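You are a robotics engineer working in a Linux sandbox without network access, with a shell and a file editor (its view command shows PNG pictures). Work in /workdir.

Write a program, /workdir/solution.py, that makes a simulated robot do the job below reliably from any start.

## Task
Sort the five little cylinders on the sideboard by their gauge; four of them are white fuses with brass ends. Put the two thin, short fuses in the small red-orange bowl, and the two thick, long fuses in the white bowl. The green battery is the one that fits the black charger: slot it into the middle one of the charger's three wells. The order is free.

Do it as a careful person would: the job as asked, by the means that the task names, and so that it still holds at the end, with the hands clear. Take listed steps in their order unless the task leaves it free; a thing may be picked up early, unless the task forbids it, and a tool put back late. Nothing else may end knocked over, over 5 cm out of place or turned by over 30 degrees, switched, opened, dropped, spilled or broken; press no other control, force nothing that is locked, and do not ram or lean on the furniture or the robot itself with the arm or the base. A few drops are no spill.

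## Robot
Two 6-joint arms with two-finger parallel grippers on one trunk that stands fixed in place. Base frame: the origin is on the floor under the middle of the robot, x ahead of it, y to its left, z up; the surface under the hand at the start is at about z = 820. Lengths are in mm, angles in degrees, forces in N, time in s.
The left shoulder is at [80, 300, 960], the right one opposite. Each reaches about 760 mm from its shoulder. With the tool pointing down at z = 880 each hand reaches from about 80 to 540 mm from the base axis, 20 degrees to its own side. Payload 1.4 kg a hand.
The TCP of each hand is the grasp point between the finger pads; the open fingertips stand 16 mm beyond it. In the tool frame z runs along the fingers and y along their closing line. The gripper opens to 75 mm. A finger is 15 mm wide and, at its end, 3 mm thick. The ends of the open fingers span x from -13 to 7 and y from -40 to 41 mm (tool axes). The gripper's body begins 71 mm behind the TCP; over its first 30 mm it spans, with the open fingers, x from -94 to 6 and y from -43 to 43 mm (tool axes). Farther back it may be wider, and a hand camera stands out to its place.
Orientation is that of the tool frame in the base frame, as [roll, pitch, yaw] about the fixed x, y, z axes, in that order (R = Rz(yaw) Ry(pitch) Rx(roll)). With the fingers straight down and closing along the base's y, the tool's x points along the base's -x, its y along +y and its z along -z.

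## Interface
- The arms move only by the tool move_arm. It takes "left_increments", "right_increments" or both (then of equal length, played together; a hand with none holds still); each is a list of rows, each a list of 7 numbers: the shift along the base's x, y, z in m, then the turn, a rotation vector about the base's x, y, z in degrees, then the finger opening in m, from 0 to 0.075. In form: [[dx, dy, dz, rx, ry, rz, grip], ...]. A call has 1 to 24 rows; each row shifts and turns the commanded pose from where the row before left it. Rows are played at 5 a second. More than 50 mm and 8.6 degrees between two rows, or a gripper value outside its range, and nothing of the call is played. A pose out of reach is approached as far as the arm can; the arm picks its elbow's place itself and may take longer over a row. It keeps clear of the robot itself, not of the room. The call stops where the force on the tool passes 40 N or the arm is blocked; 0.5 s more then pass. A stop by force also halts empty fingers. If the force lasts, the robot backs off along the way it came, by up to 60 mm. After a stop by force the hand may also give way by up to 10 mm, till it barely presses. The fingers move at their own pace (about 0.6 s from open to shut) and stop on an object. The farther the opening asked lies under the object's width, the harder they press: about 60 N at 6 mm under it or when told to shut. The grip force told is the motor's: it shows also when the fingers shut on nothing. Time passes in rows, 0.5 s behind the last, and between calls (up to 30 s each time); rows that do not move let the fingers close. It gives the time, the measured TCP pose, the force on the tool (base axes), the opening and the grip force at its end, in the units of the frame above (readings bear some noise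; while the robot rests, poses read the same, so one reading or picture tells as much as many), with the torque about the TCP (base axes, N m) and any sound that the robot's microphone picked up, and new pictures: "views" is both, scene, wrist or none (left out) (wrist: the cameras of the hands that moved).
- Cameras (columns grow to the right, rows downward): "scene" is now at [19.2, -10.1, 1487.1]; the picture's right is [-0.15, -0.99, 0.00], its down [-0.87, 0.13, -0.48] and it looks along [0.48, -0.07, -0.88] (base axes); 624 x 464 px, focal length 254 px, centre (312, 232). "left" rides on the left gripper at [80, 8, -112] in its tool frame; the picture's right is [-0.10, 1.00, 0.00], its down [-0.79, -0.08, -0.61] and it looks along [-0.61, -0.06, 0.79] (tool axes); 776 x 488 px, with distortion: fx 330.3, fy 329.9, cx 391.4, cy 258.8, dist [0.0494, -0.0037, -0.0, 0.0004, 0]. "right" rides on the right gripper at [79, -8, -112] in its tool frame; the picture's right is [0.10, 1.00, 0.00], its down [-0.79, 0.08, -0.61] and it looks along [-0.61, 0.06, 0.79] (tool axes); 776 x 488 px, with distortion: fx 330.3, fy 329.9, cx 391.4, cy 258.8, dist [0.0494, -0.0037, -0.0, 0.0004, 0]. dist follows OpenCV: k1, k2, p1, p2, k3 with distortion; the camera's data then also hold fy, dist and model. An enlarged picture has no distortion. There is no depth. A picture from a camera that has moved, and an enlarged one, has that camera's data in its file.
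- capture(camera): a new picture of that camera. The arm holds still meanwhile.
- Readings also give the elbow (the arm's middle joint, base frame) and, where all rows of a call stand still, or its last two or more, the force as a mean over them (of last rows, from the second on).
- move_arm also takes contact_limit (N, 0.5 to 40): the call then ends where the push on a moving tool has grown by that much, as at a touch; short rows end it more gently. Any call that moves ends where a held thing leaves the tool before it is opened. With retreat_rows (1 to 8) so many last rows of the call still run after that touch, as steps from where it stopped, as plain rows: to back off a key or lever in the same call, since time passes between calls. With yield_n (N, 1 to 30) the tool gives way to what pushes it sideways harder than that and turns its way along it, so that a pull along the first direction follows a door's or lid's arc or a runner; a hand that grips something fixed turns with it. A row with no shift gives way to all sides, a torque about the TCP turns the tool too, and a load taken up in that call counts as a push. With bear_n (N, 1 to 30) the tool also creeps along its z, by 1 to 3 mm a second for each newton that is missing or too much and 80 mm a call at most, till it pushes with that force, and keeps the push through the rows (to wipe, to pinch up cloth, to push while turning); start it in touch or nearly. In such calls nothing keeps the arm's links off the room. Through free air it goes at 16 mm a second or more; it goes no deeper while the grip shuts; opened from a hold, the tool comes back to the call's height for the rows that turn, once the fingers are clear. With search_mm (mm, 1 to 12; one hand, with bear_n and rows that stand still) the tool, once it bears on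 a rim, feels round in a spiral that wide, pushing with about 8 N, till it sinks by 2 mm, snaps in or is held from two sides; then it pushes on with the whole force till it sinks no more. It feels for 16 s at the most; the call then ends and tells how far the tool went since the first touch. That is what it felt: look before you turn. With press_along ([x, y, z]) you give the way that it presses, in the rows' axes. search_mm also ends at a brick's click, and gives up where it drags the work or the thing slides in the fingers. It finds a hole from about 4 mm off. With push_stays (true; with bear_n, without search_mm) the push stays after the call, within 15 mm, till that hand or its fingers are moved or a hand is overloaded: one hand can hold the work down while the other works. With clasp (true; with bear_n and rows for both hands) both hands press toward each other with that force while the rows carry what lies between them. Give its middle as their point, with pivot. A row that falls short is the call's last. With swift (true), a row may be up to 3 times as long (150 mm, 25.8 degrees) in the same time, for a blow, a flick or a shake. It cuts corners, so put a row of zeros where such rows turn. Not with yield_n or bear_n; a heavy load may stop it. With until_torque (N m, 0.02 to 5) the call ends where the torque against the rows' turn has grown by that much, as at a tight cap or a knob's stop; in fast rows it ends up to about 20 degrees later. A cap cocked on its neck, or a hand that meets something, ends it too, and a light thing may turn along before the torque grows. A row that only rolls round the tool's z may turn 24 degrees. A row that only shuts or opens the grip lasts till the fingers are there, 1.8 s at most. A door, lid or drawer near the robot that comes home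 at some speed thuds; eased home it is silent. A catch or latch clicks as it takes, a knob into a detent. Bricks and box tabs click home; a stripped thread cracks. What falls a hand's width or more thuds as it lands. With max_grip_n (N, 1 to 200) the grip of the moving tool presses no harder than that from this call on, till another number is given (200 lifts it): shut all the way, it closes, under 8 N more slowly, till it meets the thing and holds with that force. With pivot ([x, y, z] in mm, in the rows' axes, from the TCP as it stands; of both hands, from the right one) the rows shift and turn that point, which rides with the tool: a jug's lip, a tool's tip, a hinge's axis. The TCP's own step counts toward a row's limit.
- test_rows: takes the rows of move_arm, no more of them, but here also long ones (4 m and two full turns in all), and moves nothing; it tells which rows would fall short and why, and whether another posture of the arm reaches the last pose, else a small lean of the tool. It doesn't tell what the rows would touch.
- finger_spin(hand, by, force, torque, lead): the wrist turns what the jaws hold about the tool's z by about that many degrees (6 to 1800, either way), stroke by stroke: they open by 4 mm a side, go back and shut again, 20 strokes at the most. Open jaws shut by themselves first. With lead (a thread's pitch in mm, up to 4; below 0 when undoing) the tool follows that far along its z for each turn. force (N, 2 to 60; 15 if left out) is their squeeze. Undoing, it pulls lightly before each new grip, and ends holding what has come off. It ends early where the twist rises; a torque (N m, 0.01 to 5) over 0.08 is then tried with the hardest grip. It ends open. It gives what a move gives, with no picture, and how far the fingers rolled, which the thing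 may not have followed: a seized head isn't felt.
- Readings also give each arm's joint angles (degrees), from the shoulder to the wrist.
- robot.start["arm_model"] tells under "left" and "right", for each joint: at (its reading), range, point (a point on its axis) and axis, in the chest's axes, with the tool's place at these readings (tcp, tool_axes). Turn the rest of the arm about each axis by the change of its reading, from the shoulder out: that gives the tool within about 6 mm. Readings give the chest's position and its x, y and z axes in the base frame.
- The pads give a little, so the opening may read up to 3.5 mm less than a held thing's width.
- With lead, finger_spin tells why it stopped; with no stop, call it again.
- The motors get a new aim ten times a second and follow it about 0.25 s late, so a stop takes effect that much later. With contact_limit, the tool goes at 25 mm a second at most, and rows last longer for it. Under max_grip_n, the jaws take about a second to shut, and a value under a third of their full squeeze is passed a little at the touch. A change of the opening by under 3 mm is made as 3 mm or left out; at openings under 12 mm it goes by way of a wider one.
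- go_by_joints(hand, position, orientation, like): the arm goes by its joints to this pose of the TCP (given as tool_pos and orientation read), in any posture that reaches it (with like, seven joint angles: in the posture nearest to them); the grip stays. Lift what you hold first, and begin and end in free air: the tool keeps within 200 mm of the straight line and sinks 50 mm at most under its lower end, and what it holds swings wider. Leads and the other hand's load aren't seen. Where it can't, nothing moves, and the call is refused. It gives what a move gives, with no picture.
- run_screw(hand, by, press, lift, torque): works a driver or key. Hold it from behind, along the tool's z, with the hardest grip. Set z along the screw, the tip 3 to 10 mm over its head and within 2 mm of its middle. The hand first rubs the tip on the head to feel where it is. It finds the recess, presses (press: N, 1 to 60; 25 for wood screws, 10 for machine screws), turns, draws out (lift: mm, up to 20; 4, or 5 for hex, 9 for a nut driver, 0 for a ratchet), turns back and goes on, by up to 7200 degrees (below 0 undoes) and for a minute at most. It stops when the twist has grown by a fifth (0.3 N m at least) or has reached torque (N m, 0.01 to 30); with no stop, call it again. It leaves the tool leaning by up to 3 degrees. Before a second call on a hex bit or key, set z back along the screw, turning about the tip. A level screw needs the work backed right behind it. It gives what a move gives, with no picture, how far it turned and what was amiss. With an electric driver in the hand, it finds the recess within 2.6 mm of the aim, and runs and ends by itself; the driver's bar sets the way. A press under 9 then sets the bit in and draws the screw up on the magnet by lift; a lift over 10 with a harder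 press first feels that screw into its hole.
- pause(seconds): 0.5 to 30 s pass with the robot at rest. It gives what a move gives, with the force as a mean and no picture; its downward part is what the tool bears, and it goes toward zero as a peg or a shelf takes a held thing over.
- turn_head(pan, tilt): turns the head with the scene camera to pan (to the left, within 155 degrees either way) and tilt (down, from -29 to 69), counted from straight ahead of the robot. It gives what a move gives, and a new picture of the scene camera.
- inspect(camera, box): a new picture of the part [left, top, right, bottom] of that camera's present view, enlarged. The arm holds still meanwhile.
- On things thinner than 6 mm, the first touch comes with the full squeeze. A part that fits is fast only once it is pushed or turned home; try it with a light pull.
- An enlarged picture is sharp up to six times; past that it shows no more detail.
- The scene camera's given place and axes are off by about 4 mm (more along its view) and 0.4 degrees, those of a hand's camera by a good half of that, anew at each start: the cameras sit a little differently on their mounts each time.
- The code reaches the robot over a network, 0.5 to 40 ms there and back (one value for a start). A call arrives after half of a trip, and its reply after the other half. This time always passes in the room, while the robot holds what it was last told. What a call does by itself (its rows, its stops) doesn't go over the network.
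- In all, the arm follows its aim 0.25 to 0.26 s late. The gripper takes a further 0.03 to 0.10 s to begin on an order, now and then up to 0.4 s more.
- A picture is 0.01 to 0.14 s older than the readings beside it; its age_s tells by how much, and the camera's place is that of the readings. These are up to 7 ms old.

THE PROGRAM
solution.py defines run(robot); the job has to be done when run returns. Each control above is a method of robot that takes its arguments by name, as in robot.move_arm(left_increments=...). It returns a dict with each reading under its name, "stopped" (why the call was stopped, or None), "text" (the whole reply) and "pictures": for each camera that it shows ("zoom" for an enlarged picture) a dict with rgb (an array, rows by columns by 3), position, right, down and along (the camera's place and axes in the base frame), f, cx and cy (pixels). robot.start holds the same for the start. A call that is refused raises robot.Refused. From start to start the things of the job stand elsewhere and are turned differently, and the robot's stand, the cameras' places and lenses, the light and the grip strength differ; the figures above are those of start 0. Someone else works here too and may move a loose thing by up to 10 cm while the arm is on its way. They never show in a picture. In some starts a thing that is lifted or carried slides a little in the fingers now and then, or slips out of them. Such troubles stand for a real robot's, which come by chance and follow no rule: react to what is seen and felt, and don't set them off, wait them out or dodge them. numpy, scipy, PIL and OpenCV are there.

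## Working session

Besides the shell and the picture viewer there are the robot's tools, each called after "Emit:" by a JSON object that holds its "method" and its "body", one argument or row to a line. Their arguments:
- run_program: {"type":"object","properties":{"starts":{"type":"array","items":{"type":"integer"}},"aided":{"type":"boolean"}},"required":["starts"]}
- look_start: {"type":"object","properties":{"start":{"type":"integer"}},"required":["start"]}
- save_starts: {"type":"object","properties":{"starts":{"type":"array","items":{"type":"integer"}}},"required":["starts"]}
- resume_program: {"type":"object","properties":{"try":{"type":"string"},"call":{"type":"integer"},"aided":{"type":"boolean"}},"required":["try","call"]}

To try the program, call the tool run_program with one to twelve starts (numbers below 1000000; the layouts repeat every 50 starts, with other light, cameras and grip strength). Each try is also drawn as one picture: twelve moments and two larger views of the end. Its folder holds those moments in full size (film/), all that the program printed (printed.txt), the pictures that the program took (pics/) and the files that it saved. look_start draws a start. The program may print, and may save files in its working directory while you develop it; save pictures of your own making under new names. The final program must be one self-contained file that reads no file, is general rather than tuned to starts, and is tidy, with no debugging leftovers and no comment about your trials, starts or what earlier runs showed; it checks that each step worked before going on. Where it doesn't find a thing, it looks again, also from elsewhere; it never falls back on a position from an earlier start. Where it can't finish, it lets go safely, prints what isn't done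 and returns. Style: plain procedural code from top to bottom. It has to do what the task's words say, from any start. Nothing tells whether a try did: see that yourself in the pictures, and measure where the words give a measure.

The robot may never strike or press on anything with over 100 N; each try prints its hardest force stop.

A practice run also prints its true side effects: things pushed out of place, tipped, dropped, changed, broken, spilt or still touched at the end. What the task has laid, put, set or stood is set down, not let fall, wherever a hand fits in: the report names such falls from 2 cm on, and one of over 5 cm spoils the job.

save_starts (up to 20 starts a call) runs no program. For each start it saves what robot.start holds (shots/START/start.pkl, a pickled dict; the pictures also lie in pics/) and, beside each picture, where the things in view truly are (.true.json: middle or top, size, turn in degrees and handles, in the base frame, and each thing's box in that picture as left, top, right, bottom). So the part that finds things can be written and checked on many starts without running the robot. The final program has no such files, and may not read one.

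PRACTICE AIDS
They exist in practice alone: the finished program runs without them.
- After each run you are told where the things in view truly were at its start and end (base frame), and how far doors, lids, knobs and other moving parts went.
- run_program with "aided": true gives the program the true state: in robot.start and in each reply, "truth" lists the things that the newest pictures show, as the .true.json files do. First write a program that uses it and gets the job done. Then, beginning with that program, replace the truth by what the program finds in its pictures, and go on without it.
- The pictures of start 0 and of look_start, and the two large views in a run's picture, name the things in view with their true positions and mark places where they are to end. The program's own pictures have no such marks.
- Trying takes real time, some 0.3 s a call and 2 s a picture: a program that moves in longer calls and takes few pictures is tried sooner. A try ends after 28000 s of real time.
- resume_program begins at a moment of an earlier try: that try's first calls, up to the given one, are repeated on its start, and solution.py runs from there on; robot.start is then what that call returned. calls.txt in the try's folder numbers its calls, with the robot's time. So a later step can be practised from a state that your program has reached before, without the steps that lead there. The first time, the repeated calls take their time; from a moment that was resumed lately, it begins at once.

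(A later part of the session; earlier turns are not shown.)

View /workdir/m.png

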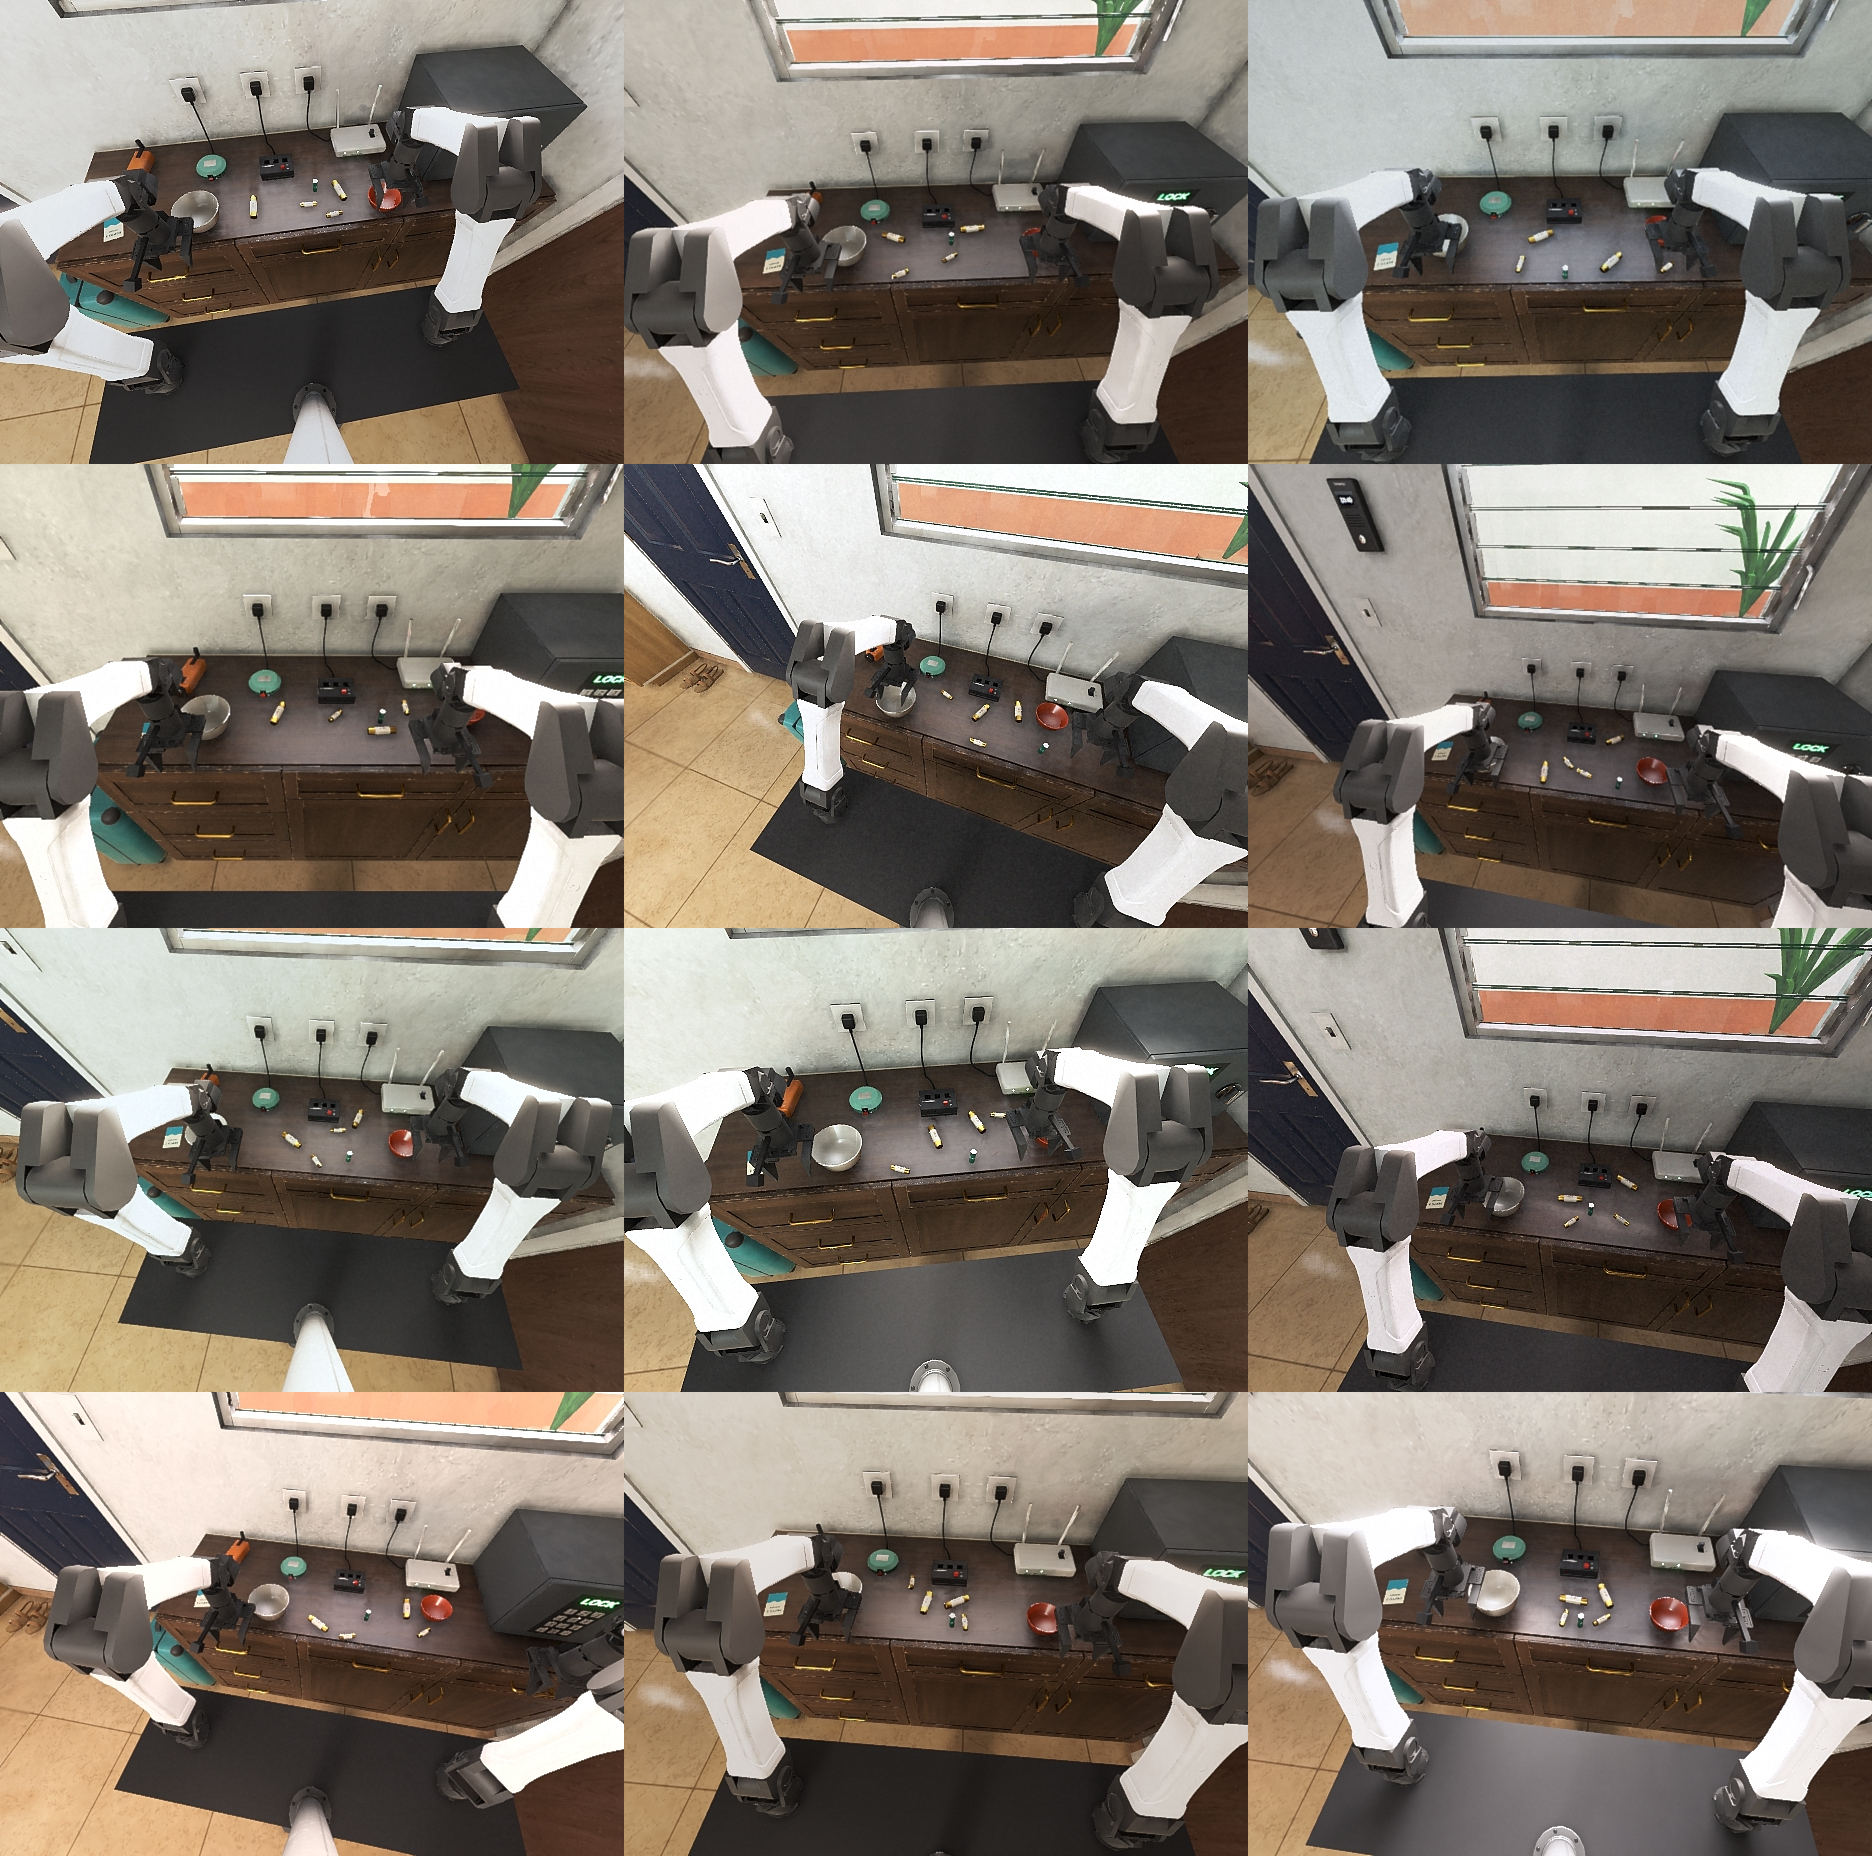

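```bash
cd /workdir; cat > solution.py <<'E'
import numpy as np, pickle
from scipy.spatial.transform import Rotation as Rot
def pose(r,h):
    return np.array(r[h+'_tool_pos'],float), Rot.from_euler('xyz',r[h+'_orientation'],degrees=True).as_matrix()
def frame(az,tilt,roll=0):
    return Rot.from_euler('z',az,degrees=True).as_matrix()@Rot.from_euler('y',-tilt,degrees=True).as_matrix()@np.diag([-1.,1,-1])@Rot.from_euler('z',roll,degrees=True).as_matrix()
def run(robot):
    log=[]
    st={'r':robot.start}
    cmd={h:pose(robot.start,h) for h in ('left','right')}
    def go(h,p,R,g=0.075,views='none',**k):
        p=np.array(p,float);p0,R0=cmd[h]
        rv=Rot.from_matrix(R@R0.T).as_rotvec(degrees=True)
        n=int(max(np.linalg.norm(p-p0)/30,np.linalg.norm(rv)/7))+1
        rows=[list((p-p0)/n/1000)+list(rv/n)+[g]]*n
        r=robot.move_arm(**{h+'_increments':rows},views=views,**k)
        cmd[h]=(p,R)
        pp,RR=pose(r,h)
        print(h,p,'err',np.round(pp-p,1),np.round(Rot.from_matrix(RR@R.T).as_rotvec(degrees=True),1),r[h+'_force'],r['stopped'],r[h+'_joint angles'],r['t'])
        log.append(r);return r
    def zoom(cam,p,half):
        c=st['scene'];d=np.array(p)-c['position']
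        u=c['cx']+c['f']*d@c['right']/(d@c['along']);v=c['cy']+c['f']*d@c['down']/(d@c['along'])
        r=robot.inspect(camera=cam,box=[int(u-half),int(v-half*.75),int(u+half),int(v+half*.75)])
        log.append(r);print({k:(v if k!='rgb' else v.shape) for k,v in r['pictures']['zoom'].items()})
        return r
    r=robot.turn_head(pan=0,tilt=52);log.append(r);st['scene']=r['pictures']['scene']
    print(r['text']); print(r.keys())
    zoom('scene',[540,0,820],150)
    zoom('scene',[640,20,840],40)
    zoom('scene',[490,-120,830],52)
    go('right',[400,-300,960],frame(0,0))
    r=go('right',[480,-130,940],frame(25,0),views='both')
    print(r['text'])
    zoom('scene',[480,-130,1000],110)
    go('right',[480,-130,960],frame(25,55),views='both')
    zoom('scene',[430,-150,980],110)
    go('right',[620,0,930],frame(28,55),views='both')
    r=robot.inspect(camera='right',box=[260,150,520,400]);log.append(r)
    print({k:(v if k!='rgb' else v.shape) for k,v in r['pictures']['zoom'].items()})
    go('right',[620,0,930],frame(28,55),g=0.014,views='both')
    go('right',[450,-50,1000],frame(28,55,90),views='both')
    zoom('scene',[400,-80,1030],110)
    go('right',[450,-50,1000],frame(28,55,0),g=0,views='both')
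    pickle.dump(log,open('log.pkl','wb'))
E
```

```text
(no output)
```

Emit:
{"method": "run_program", "body": {
  "starts": [0],
  "aided": true
}}

```text
start 0: the program ran to its end; ended at 16 s after 15 calls; force stops 0; side effects: none; picture: runs/004_start0/film.png
truly, at the start (base frame, mm): 30 A cartridge fuse middle [430.0, -138.0, 827.0], turned 7.0 degrees; salsa bowl middle [451.0, -296.0, 842.0], turned -140.0 degrees; 30 A cartridge fuse middle [478.0, -65.0, 827.0], turned -3.0 degrees; 60 A cartridge fuse middle [515.0, -171.0, 830.0], turned -75.0 degrees; soup bowl middle [473.0, 263.0, 852.0], turned 18.0 degrees; 60 A cartridge fuse middle [492.0, 106.0, 830.0], turned -92.0 degrees; rechargeable battery middle [535.0, -95.0, 845.0], turned -120.0 degrees; charger well 2 top [650.0, 20.0, 832.0], turned -90.0 degrees; key card middle [490.0, 530.0, 821.0], turned 102.0 degrees; games drawer middle [546.0, -90.0, 713.0], slid to 0.0 (shut 0.0, open 312.0); router middle [730.0, -280.0, 905.0], turned -90.0 degrees; sideboard top drawer middle [537.0, 417.0, 652.0], slid to 0.0 (shut 0.0, open 312.0); charger switch middle [612.0, 0.0, 863.0], slid to 0.0 (shut 0.0, open 14.0); safe door middle [520.0, -640.0, 942.0], turned to 0.0 degrees (shut 0.0, open 100.0); mosquito vaporiser middle [680.0, 240.0, 835.0], turned -90.0 degrees; bedding drawer middle [545.0, -607.0, 713.0], slid to 0.0 (shut 0.0, open 312.0)
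truly, at the end (base frame, mm): 30 A cartridge fuse middle [430.0, -138.0, 827.0], turned 7.0 degrees; salsa bowl middle [451.0, -296.0, 842.0], turned -140.0 degrees; 30 A cartridge fuse middle [478.0, -65.0, 827.0], turned -3.0 degrees; 60 A cartridge fuse middle [515.0, -171.0, 830.0], turned -75.0 degrees; soup bowl middle [473.0, 263.0, 852.0], turned 18.0 degrees; 60 A cartridge fuse middle [492.0, 106.0, 830.0], turned -92.0 degrees; rechargeable battery middle [535.0, -95.0, 845.0], turned -120.0 degrees; charger well 2 top [650.0, 20.0, 832.0], turned -90.0 degrees; charger switch middle [612.0, 0.0, 863.0], slid to 0.0 (shut 0.0, open 14.0); battery charger middle [640.0, 20.0, 838.0], turned -90.0 degrees; key card middle [490.0, 530.0, 821.0], turned 102.0 degrees; games drawer middle [546.0, -90.0, 713.0], slid to 0.0 (shut 0.0, open 312.0); vaporiser switch middle [624.0, 240.0, 832.0], slid to -0.0 (shut 0.0, open 8.0); sideboard top drawer middle [537.0, 417.0, 652.0], slid to 0.0 (shut 0.0, open 312.0); router middle [730.0, -280.0, 905.0], turned -90.0 degrees; mosquito vaporiser middle [680.0, 240.0, 835.0], turned -90.0 degrees
truly, parts that move: games drawer slides from 0 (shut) to 312 (open) mm: 0 at the start, 0 to 0 on the way, 0 at the end; sideboard top drawer slides from 0 (shut) to 312 (open) mm: 0 at the start, 0 to 0 on the way, 0 at the end; charger switch slides from 0 (shut) to 14 (open) mm: 0 at the start, 0 to 0 on the way, 0 at the end; safe door turns from 0 (shut) to 100 (open) degrees: 0 at the start, 0 to 0 on the way, 0 at the end; bedding drawer slides from 0 (shut) to 312 (open) mm: 0 at the start, 0 to 0 on the way, 0 at the end; vaporiser switch slides from 0 (shut) to 8 (open) mm: -0 at the start, -0 to -0 on the way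, -0 at the end; router switch slides from 0 (shut) to 14 (open) mm: 14 at the start, 14 to 14 on the way, 14 at the end; torch switch slides from 0 (shut) to 14 (open) mm: 0 at the start, 0 to 0 on the way, 0 at the end

left_gripper_width: 75.0
left_finger_force: 0.1
left_joint angles: [-0.3, 7.9, 0.0, 118.2, 53.8, 90.4, -0.3]
left_elbow: [116.0, 300.1, 1220.9]
right_tool_pos: [472.2, -160.1, 942.7]
right_orientation: [179.9, 3.2, -160.4]
right_force: [-7.8, -2.5, -3.8]
right_ft_torque: [0.11, -0.31, -0.05]
right_gripper_width: 75.0
right_finger_force: 0.2
right_joint angles: [18.8, 48.9, 0.0, 43.1, 84.8, 89.9, -0.9]
right_elbow: [267.1, -229.0, 1134.0]
right hand out of reach, approached as far as the arm can: row 6 (row 6: joint 4 at its end (1 is at the shoulder); short by 10.0 mm and 1.0 degrees)
right joints allow a turn about the tool's z of: [120.0, -120.0]
chest position: [-0.1, 0.0, 960.1]
chest axes: [[1.0, 0.0, 0.0], [0.0, 1.0, 0.0], [0.0, 0.0, 1.0]]
head pan, tilt: [0.1, 52.0]
{'position': array([2.9900e+01, 1.0000e-01, 1.4985e+03]), 'right': array([ 0.001, -1.   ,  0.   ]), 'down': array([-0.7879, -0.0008, -0.6158]), 'along': array([ 6.158e-01,  6.000e-04, -7.879e-01]), 'f': 714.2, 'cx': 174.2, 'cy': 284.0, 'age_s': 0.029, 'rgb': (464, 624, 3)}
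right [ 480. -130.  960.] err [-16.5 -32.4  -0.8] [ 2.9  2.  -3. ] [4.8, 1.1, 1.6] None [16.3, 0.4, 0.0, 124.0, 1.5, 83.3, -0.6] 6.2
{'position': array([  29.9,    0. , 1498.5]), 'right': array([ 0.001, -1.   ,  0.   ]), 'down': array([-0.7879, -0.0008, -0.6158]), 'along': array([ 6.158e-01,  6.000e-04, -7.879e-01]), 'f': 714.2, 'cx': 148.9, 'cy': 227.8, 'age_s': 0.04, 'rgb': (464, 624, 3)}
right [620.   0. 930.] err [-17.4 -33.9   9.8] [ 3.7  0.8 -2.6] [-8.5, -5.0, -1.6] None [25.3, 38.3, 0.0, 78.4, 7.2, 87.8, 3.0] 8.1
{'position': array([480.8, -99.1, 935.9]), 'right': array([-0.4782,  0.8781, -0.0139]), 'down': array([-0.0646, -0.0193,  0.9977]), 'along': array([0.8759, 0.4781, 0.0659]), 'f': 647.8, 'cx': 390.7, 'cy': 212.5, 'age_s': 0.039, 'rgb': (487, 776, 3)}
right [620.   0. 930.] err [-17.  -34.1   9.7] [ 3.9  0.8 -2.5] [-2.3, -1.3, 0.4] None [25.2, 38.4, 0.0, 78.2, 7.3, 87.6, 3.0] 9.3
right [ 450.  -50. 1000.] err [-15.  -31.5   1.4] [ 2.9  1.5 -2.7] [5.1, 1.8, -1.8] None [23.0, -4.6, 0.0, 128.5, 1.1, 86.3, 91.4] 12.4
{'position': array([  29.9,    0. , 1498.5]), 'right': array([ 0.001, -1.   ,  0.   ]), 'down': array([-0.7879, -0.0008, -0.6158]), 'along': array([ 6.158e-01,  6.000e-04, -7.879e-01]), 'f': 714.2, 'cx': 216.4, 'cy': 236.2, 'age_s': 0.04, 'rgb': (464, 624, 3)}
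right [ 450.  -50. 1000.] err [-18.5 -32.3   2.6] [ 4.1  1.7 -3. ] [-2.4, -2.0, -2.0] None [30.5, -2.2, 0.0, 117.1, 9.8, 92.0, 6.7] 15.6
```

```bash
cd /workdir; ls runs/004_start0 runs/004_start0/*/; head -c 3500 runs/004_start0/printed.txt; cat runs/004_start0/calls.txt | cut -c1-200
```

```text
runs/004_start0:
calls.txt
film
film.png
log.pkl
pics
printed.txt
solution.py

runs/004_start0/film/:
00_0s.png
01_1s.png
02_1s.png
03_4s.png
04_6s.png
05_8s.png
06_8s.png
07_9s.png
08_12s.png
09_16s.png
10_16s.png
11_16s.png

runs/004_start0/pics/:
000_left.json
000_left.png
000_right.json
000_right.png
000_scene.json
000_scene.png
001_scene.json
001_scene.png
002_zoom.json
002_zoom.png
003_zoom.json
003_zoom.png
004_zoom.json
004_zoom.png
006_right.json
006_right.png
006_scene.json
006_scene.png
007_zoom.json
007_zoom.png
008_right.json
008_right.png
008_scene.json
008_scene.png
009_zoom.json
009_zoom.png
010_right.json
010_right.png
010_scene.json
010_scene.png
011_zoom.json
011_zoom.png
012_right.json
012_right.png
012_scene.json
012_scene.png
013_right.json
013_right.png
013_scene.json
013_scene.png
014_zoom.json
014_zoom.png
015_right.json
015_right.png
015_scene.json
015_scene.png
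t: 1.2
left_tool_pos: [306.0, 302.8, 885.3]
left_orientation: [179.6, 0.1, -179.9]
left_force: [-0.2, -0.1, 0.0]
left_ft_torque: [0.02, -0.03, 0.03]
left_gripper_width: 75.0
left_finger_force: 0.1
left_joint angles: [-0.3, 7.9, 0.0, 118.2, 53.8, 90.4, -0.3]
left_elbow: [116.0, 300.1, 1220.9]
right_tool_pos: [399.0, -297.7, 884.5]
right_orientation: [179.8, 0.5, -179.4]
right_force: [-0.2, -0.4, 0.3]
right_ft_torque: [0.0, 0.0, 0.0]
right_gripper_width: 75.0
right_finger_force: 0.1
right_joint angles: [0.3, 26.7, 0.0, 93.3, 59.5, 89.8, -0.3]
right_elbow: [199.1, -299.0, 1195.9]
chest position: [-0.1, 0.0, 960.1]
chest axes: [[1.0, 0.0, 0.0], [0.0, 1.0, 0.0], [0.0, 0.0, 1.0]]
head pan, tilt: [0.1, 52.0]
dict_keys(['stopped', 'text', 't', 'left_tool_pos', 'left_orientation', 'left_force', 'left_ft_torque', 'left_gripper_width', 'left_finger_force', 'left_joint angles', 'left_elbow', 'right_tool_pos', 'right_orientation', 'right_force', 'right_ft_torque', 'right_gripper_width', 'right_finger_force', 'right_joint angles', 'right_elbow', 'chest position', 'chest axes', 'head pan, tilt', 'truth', 'pictures'])
{'position': array([  29.9,    0. , 1498.5]), 'right': array([ 9.e-04, -1.e+00,  0.e+00]), 'down': array([-7.879e-01, -7.000e-04, -6.158e-01]), 'along': array([ 6.158e-01,  6.000e-04, -7.879e-01]), 'f': 523.8, 'cx': 312.0, 'cy': 222.7, 'age_s': 0.037, 'rgb': (464, 624, 3)}
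{'position': array([  29.9,    0. , 1498.5]), 'right': array([ 9.e-04, -1.e+00,  0.e+00]), 'down': array([-7.879e-01, -7.000e-04, -6.158e-01]), 'along': array([ 6.158e-01,  6.000e-04, -7.879e-01]), 'f': 1964.2, 'cx': 358.4, 'cy': 402.1, 'age_s': 0.024, 'rgb': (464, 624, 3)}
{'position': array([  29.9,    0. , 1498.5]), 'right': array([ 9.e-04, -1.e+00,  0.e+00]), 'down': array([-7.879e-01, -7.000e-04, -6.158e-01]), 'along': array([ 6.158e-01,  6.000e-04, -7.879e-01]), 'f': 1510.9, 'cx': 91.9, 'cy': 142.8, 'age_s': 0.034, 'rgb': (464, 624, 3)}
right [ 400. -300.  960.] err [-1.3  0.5 -4.6] [0.2 0.8 0.2] [-2.4, 1.6, -2.4] None [0.0, 25.6, 0.0, 78.8, 76.4, 89.8, -0.2] 2.3
right [ 480. -130.  940.] err [ -7.8 -30.1   2.7] [ 1.3 -2.9 -5.4] [-7.8, -2.5, -3.8] None [18.8, 48.9, 0.0, 43.1, 84.8, 89.9, -0.9] 4.0
t: 4.0
left_tool_pos: [306.0, 302.8, 885.3]
left_orientation: [179.6, 0.1, -179.9]
left_force: [-0.5, 0.6, 0.6]
left_ft_torque: [-0.01, 0.0, 0.0]
left_gripper_width: 75.0
left_finger_force: 0.1
left_joint angles: [-0.3, 7.9, 0.0, 118.2, 53.8, 90.4, -0.3]
left_elbow: [116.0, 300.1, 1220.9]
right_tool_pos: [472.2, -160.1, 942.7]
right_orientation: [179.9, 3.2, -160.4]
right_force: [-7.8, -2.5, -3.8]
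right_ft_torque: [0.11, -0.31, -0.05]
right_gripper_width: 75.0
right_finger_force: 0.2
right_joint angles: [18.8, 48.9, 0.0, 43.1, 84.8, 89.9, -0.9]
right_elbow: [267.1, -229.0, 1134.0]
right hand out of reach, approached as far as the arm can: row 6 (row 6: joint 4 at its end (1 is at the shoulder); short by 10.0 mm and 1.0 degrees)
right joints allow a turn about the tool's z of: [120.0, -120.0]
chest position: [-0.1, 0.0, 960.1]
chest axes: [[1.0, 0.0, 0.0], [0.0, 1.0, 0.0], [0.0, 0.0, 1.0]]
head pan, tilt: [0.1, 52.0]
{'position': array([2.9900e+01, 1.0000e-01, 1.4985e+03]), 'right': array([ 0.001, -1.   ,  0.   ]), 'down': array([-0.7879, -0.0008, -0.6158]), 'along': array([ 6.158e-01,  6.000e-04, -7.879e-01]), 'f': 714.2, 'cx': 174.2, 'cy': 284.0, 'age_s': 0.029, 'rgb': (464, 624, 3)}
right [ 480. -130.  960.] err [-16.5 -32.4  -0.8] [ 2.9  2.  -3. ] [4.8, 1.1, 1.6] None1 1.2 s turn_head
2 1.2 s inspect
3 1.2 s inspect
4 1.2 s inspect
5 2.3 s move_arm
6 4.0 s move_arm
7 4.1 s inspect
8 6.2 s move_arm
9 6.2 s inspect
10 8.1 s move_arm
11 8.2 s inspect
12 9.3 s move_arm
13 12.4 s move_arm
14 12.5 s inspect
15 15.6 s move_arm
```

View /workdir/runs/004_start0/film.png

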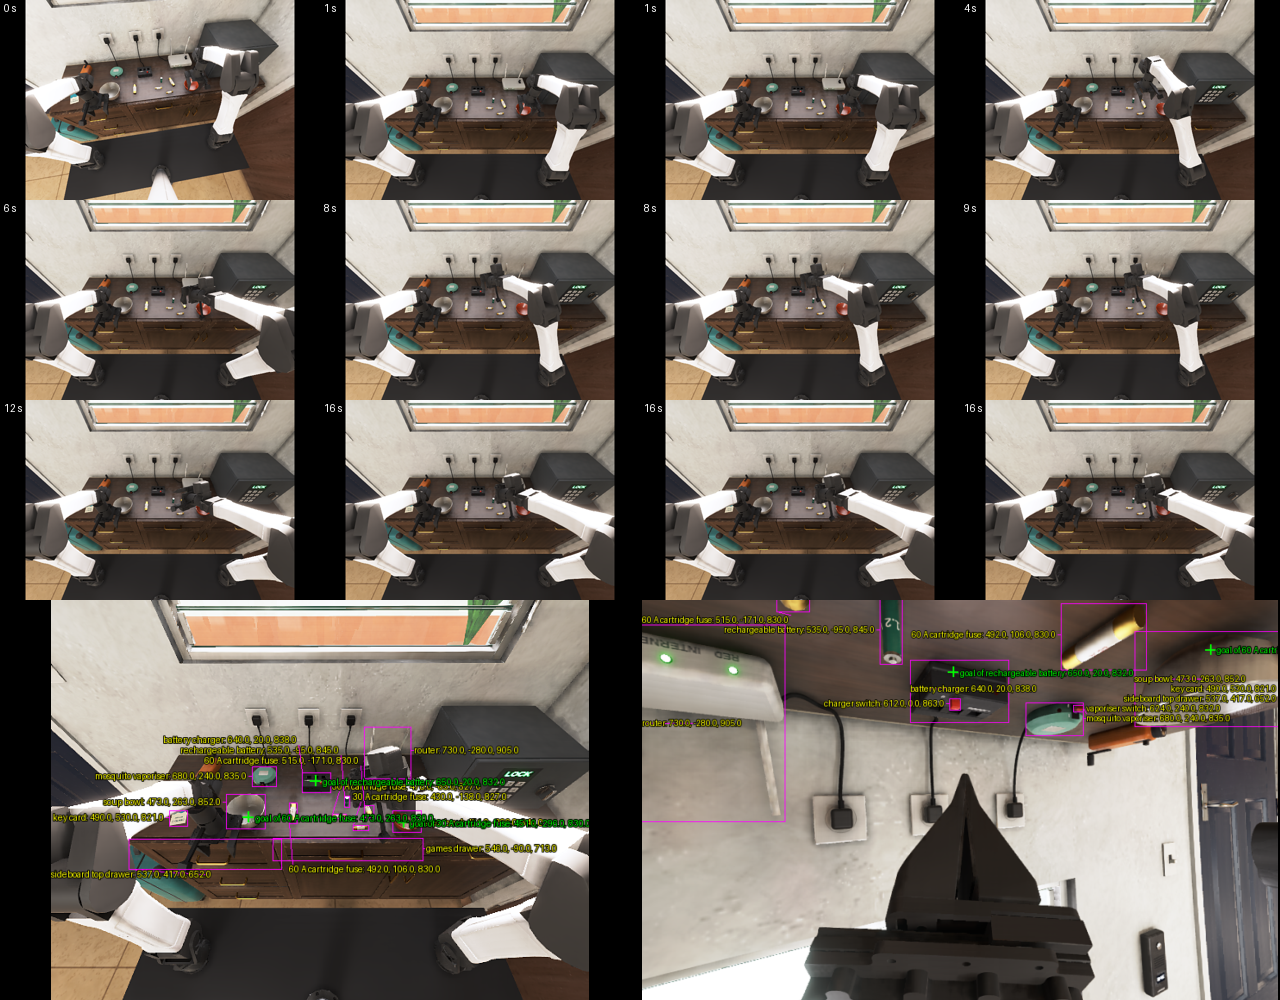

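```bash
cd /workdir; cat > mont.py <<'E'
import sys,cv2,numpy as np
def mont(files,cols=2,out='/workdir/m.png',scale=1.0):
    ims=[cv2.imread(f) if isinstance(f,str) else f for f in files]
    if scale!=1: ims=[cv2.resize(i,None,fx=scale,fy=scale,interpolation=cv2.INTER_AREA if scale<1 else cv2.INTER_CUBIC) for i in ims]
    H=max(i.shape[0] for i in ims);W=max(i.shape[1] for i in ims)
    rows=(len(ims)+cols-1)//cols
    M=np.zeros((H*rows,W*cols,3),np.uint8)
    for k,i in enumerate(ims):
        M[k//cols*H:k//cols*H+i.shape[0],k%cols*W:k%cols*W+i.shape[1]]=i
    cv2.imwrite(out,M)
if __name__=='__main__':
    mont(sys.argv[3:],int(sys.argv[1]),scale=float(sys.argv[2]))
E
P=runs/004_start0/pics; python3 mont.py 2 1 $P/002_zoom.png $P/003_zoom.png $P/004_zoom.png $P/007_zoom.png $P/014_zoom.png $P/006_right.png $P/010_right.png $P/011_zoom.png
```

```text
(no output)
```

View /workdir/m.png

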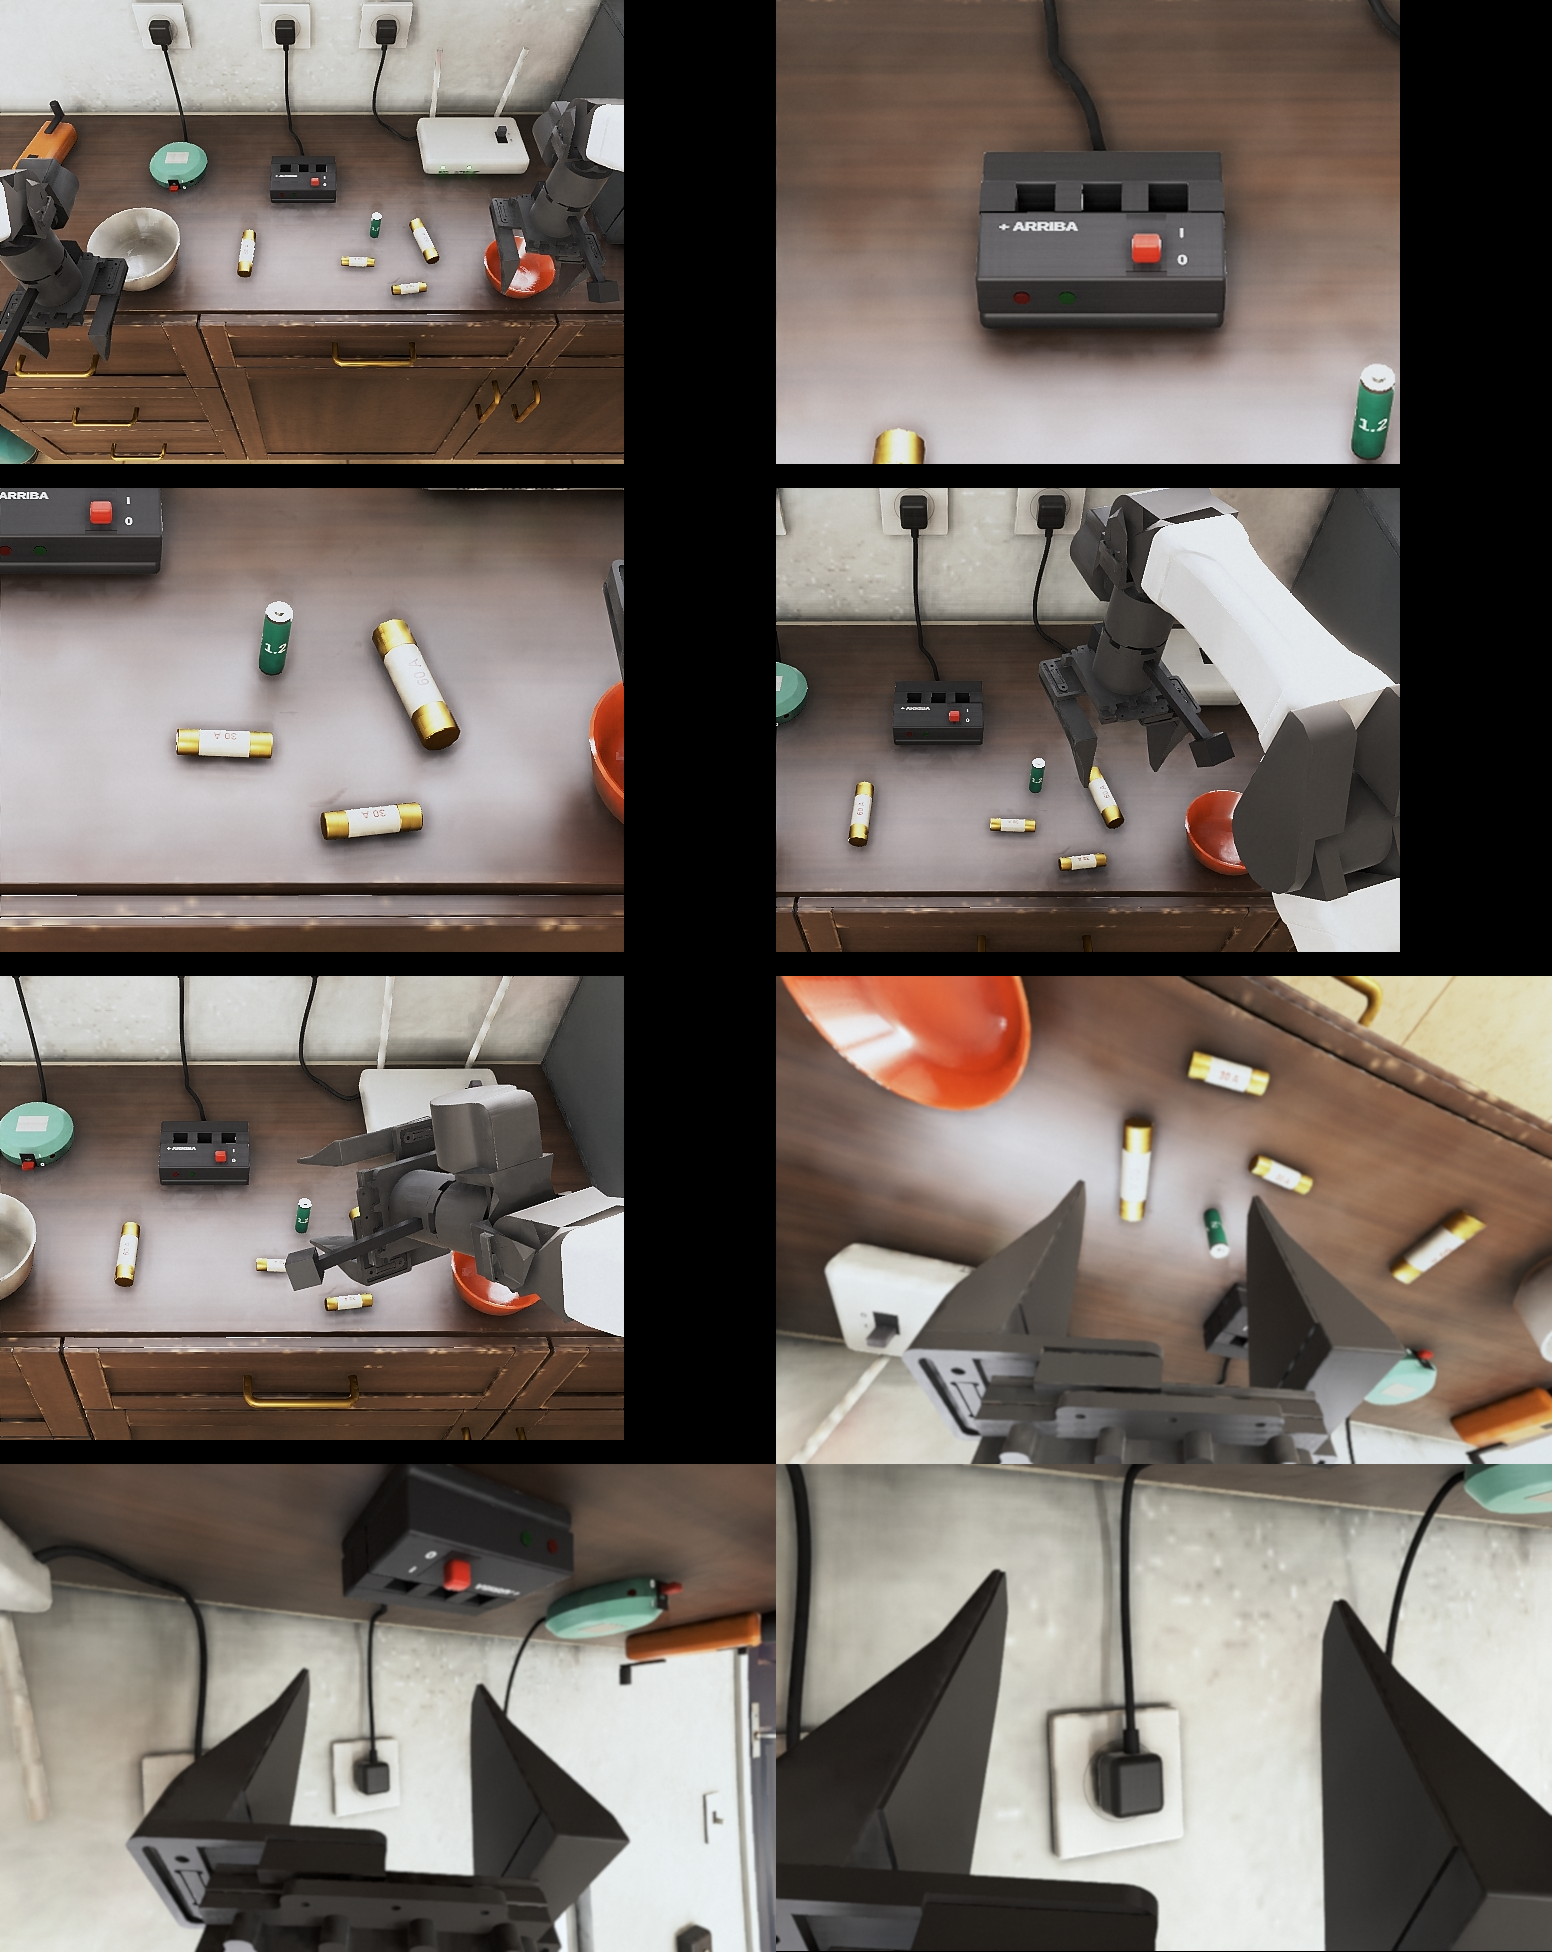

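```bash
cd /workdir; cat > chk.py <<'E'
import pickle,numpy as np,json,cv2
from scipy.spatial.transform import Rotation as Rot
from scipy.optimize import least_squares
log=pickle.load(open('runs/004_start0/log.pkl','rb'))
for r in log:
    print(r['t'],list(r['pictures']), type(r['truth']), list(r['truth'].keys()) if isinstance(r['truth'],dict) else len(r['truth']))
r=log[5]
print(json.dumps(r['truth'])[:3000])
print(json.dumps(log[2]['truth'])[:3000])
E
python3 chk.py; python3 mont.py 1 2.5 runs/004_start0/pics/003_zoom.png
```

```text
1.2 ['scene'] <class 'list'> 16Traceback (most recent call last):
  File "/workdir/chk.py", line 6, in <module>
    print(r['t'],list(r['pictures']), type(r['truth']), list(r['truth'].keys()) if isinstance(r['truth'],dict) else len(r['truth']))
          ~^^^^^
KeyError: 't'
```

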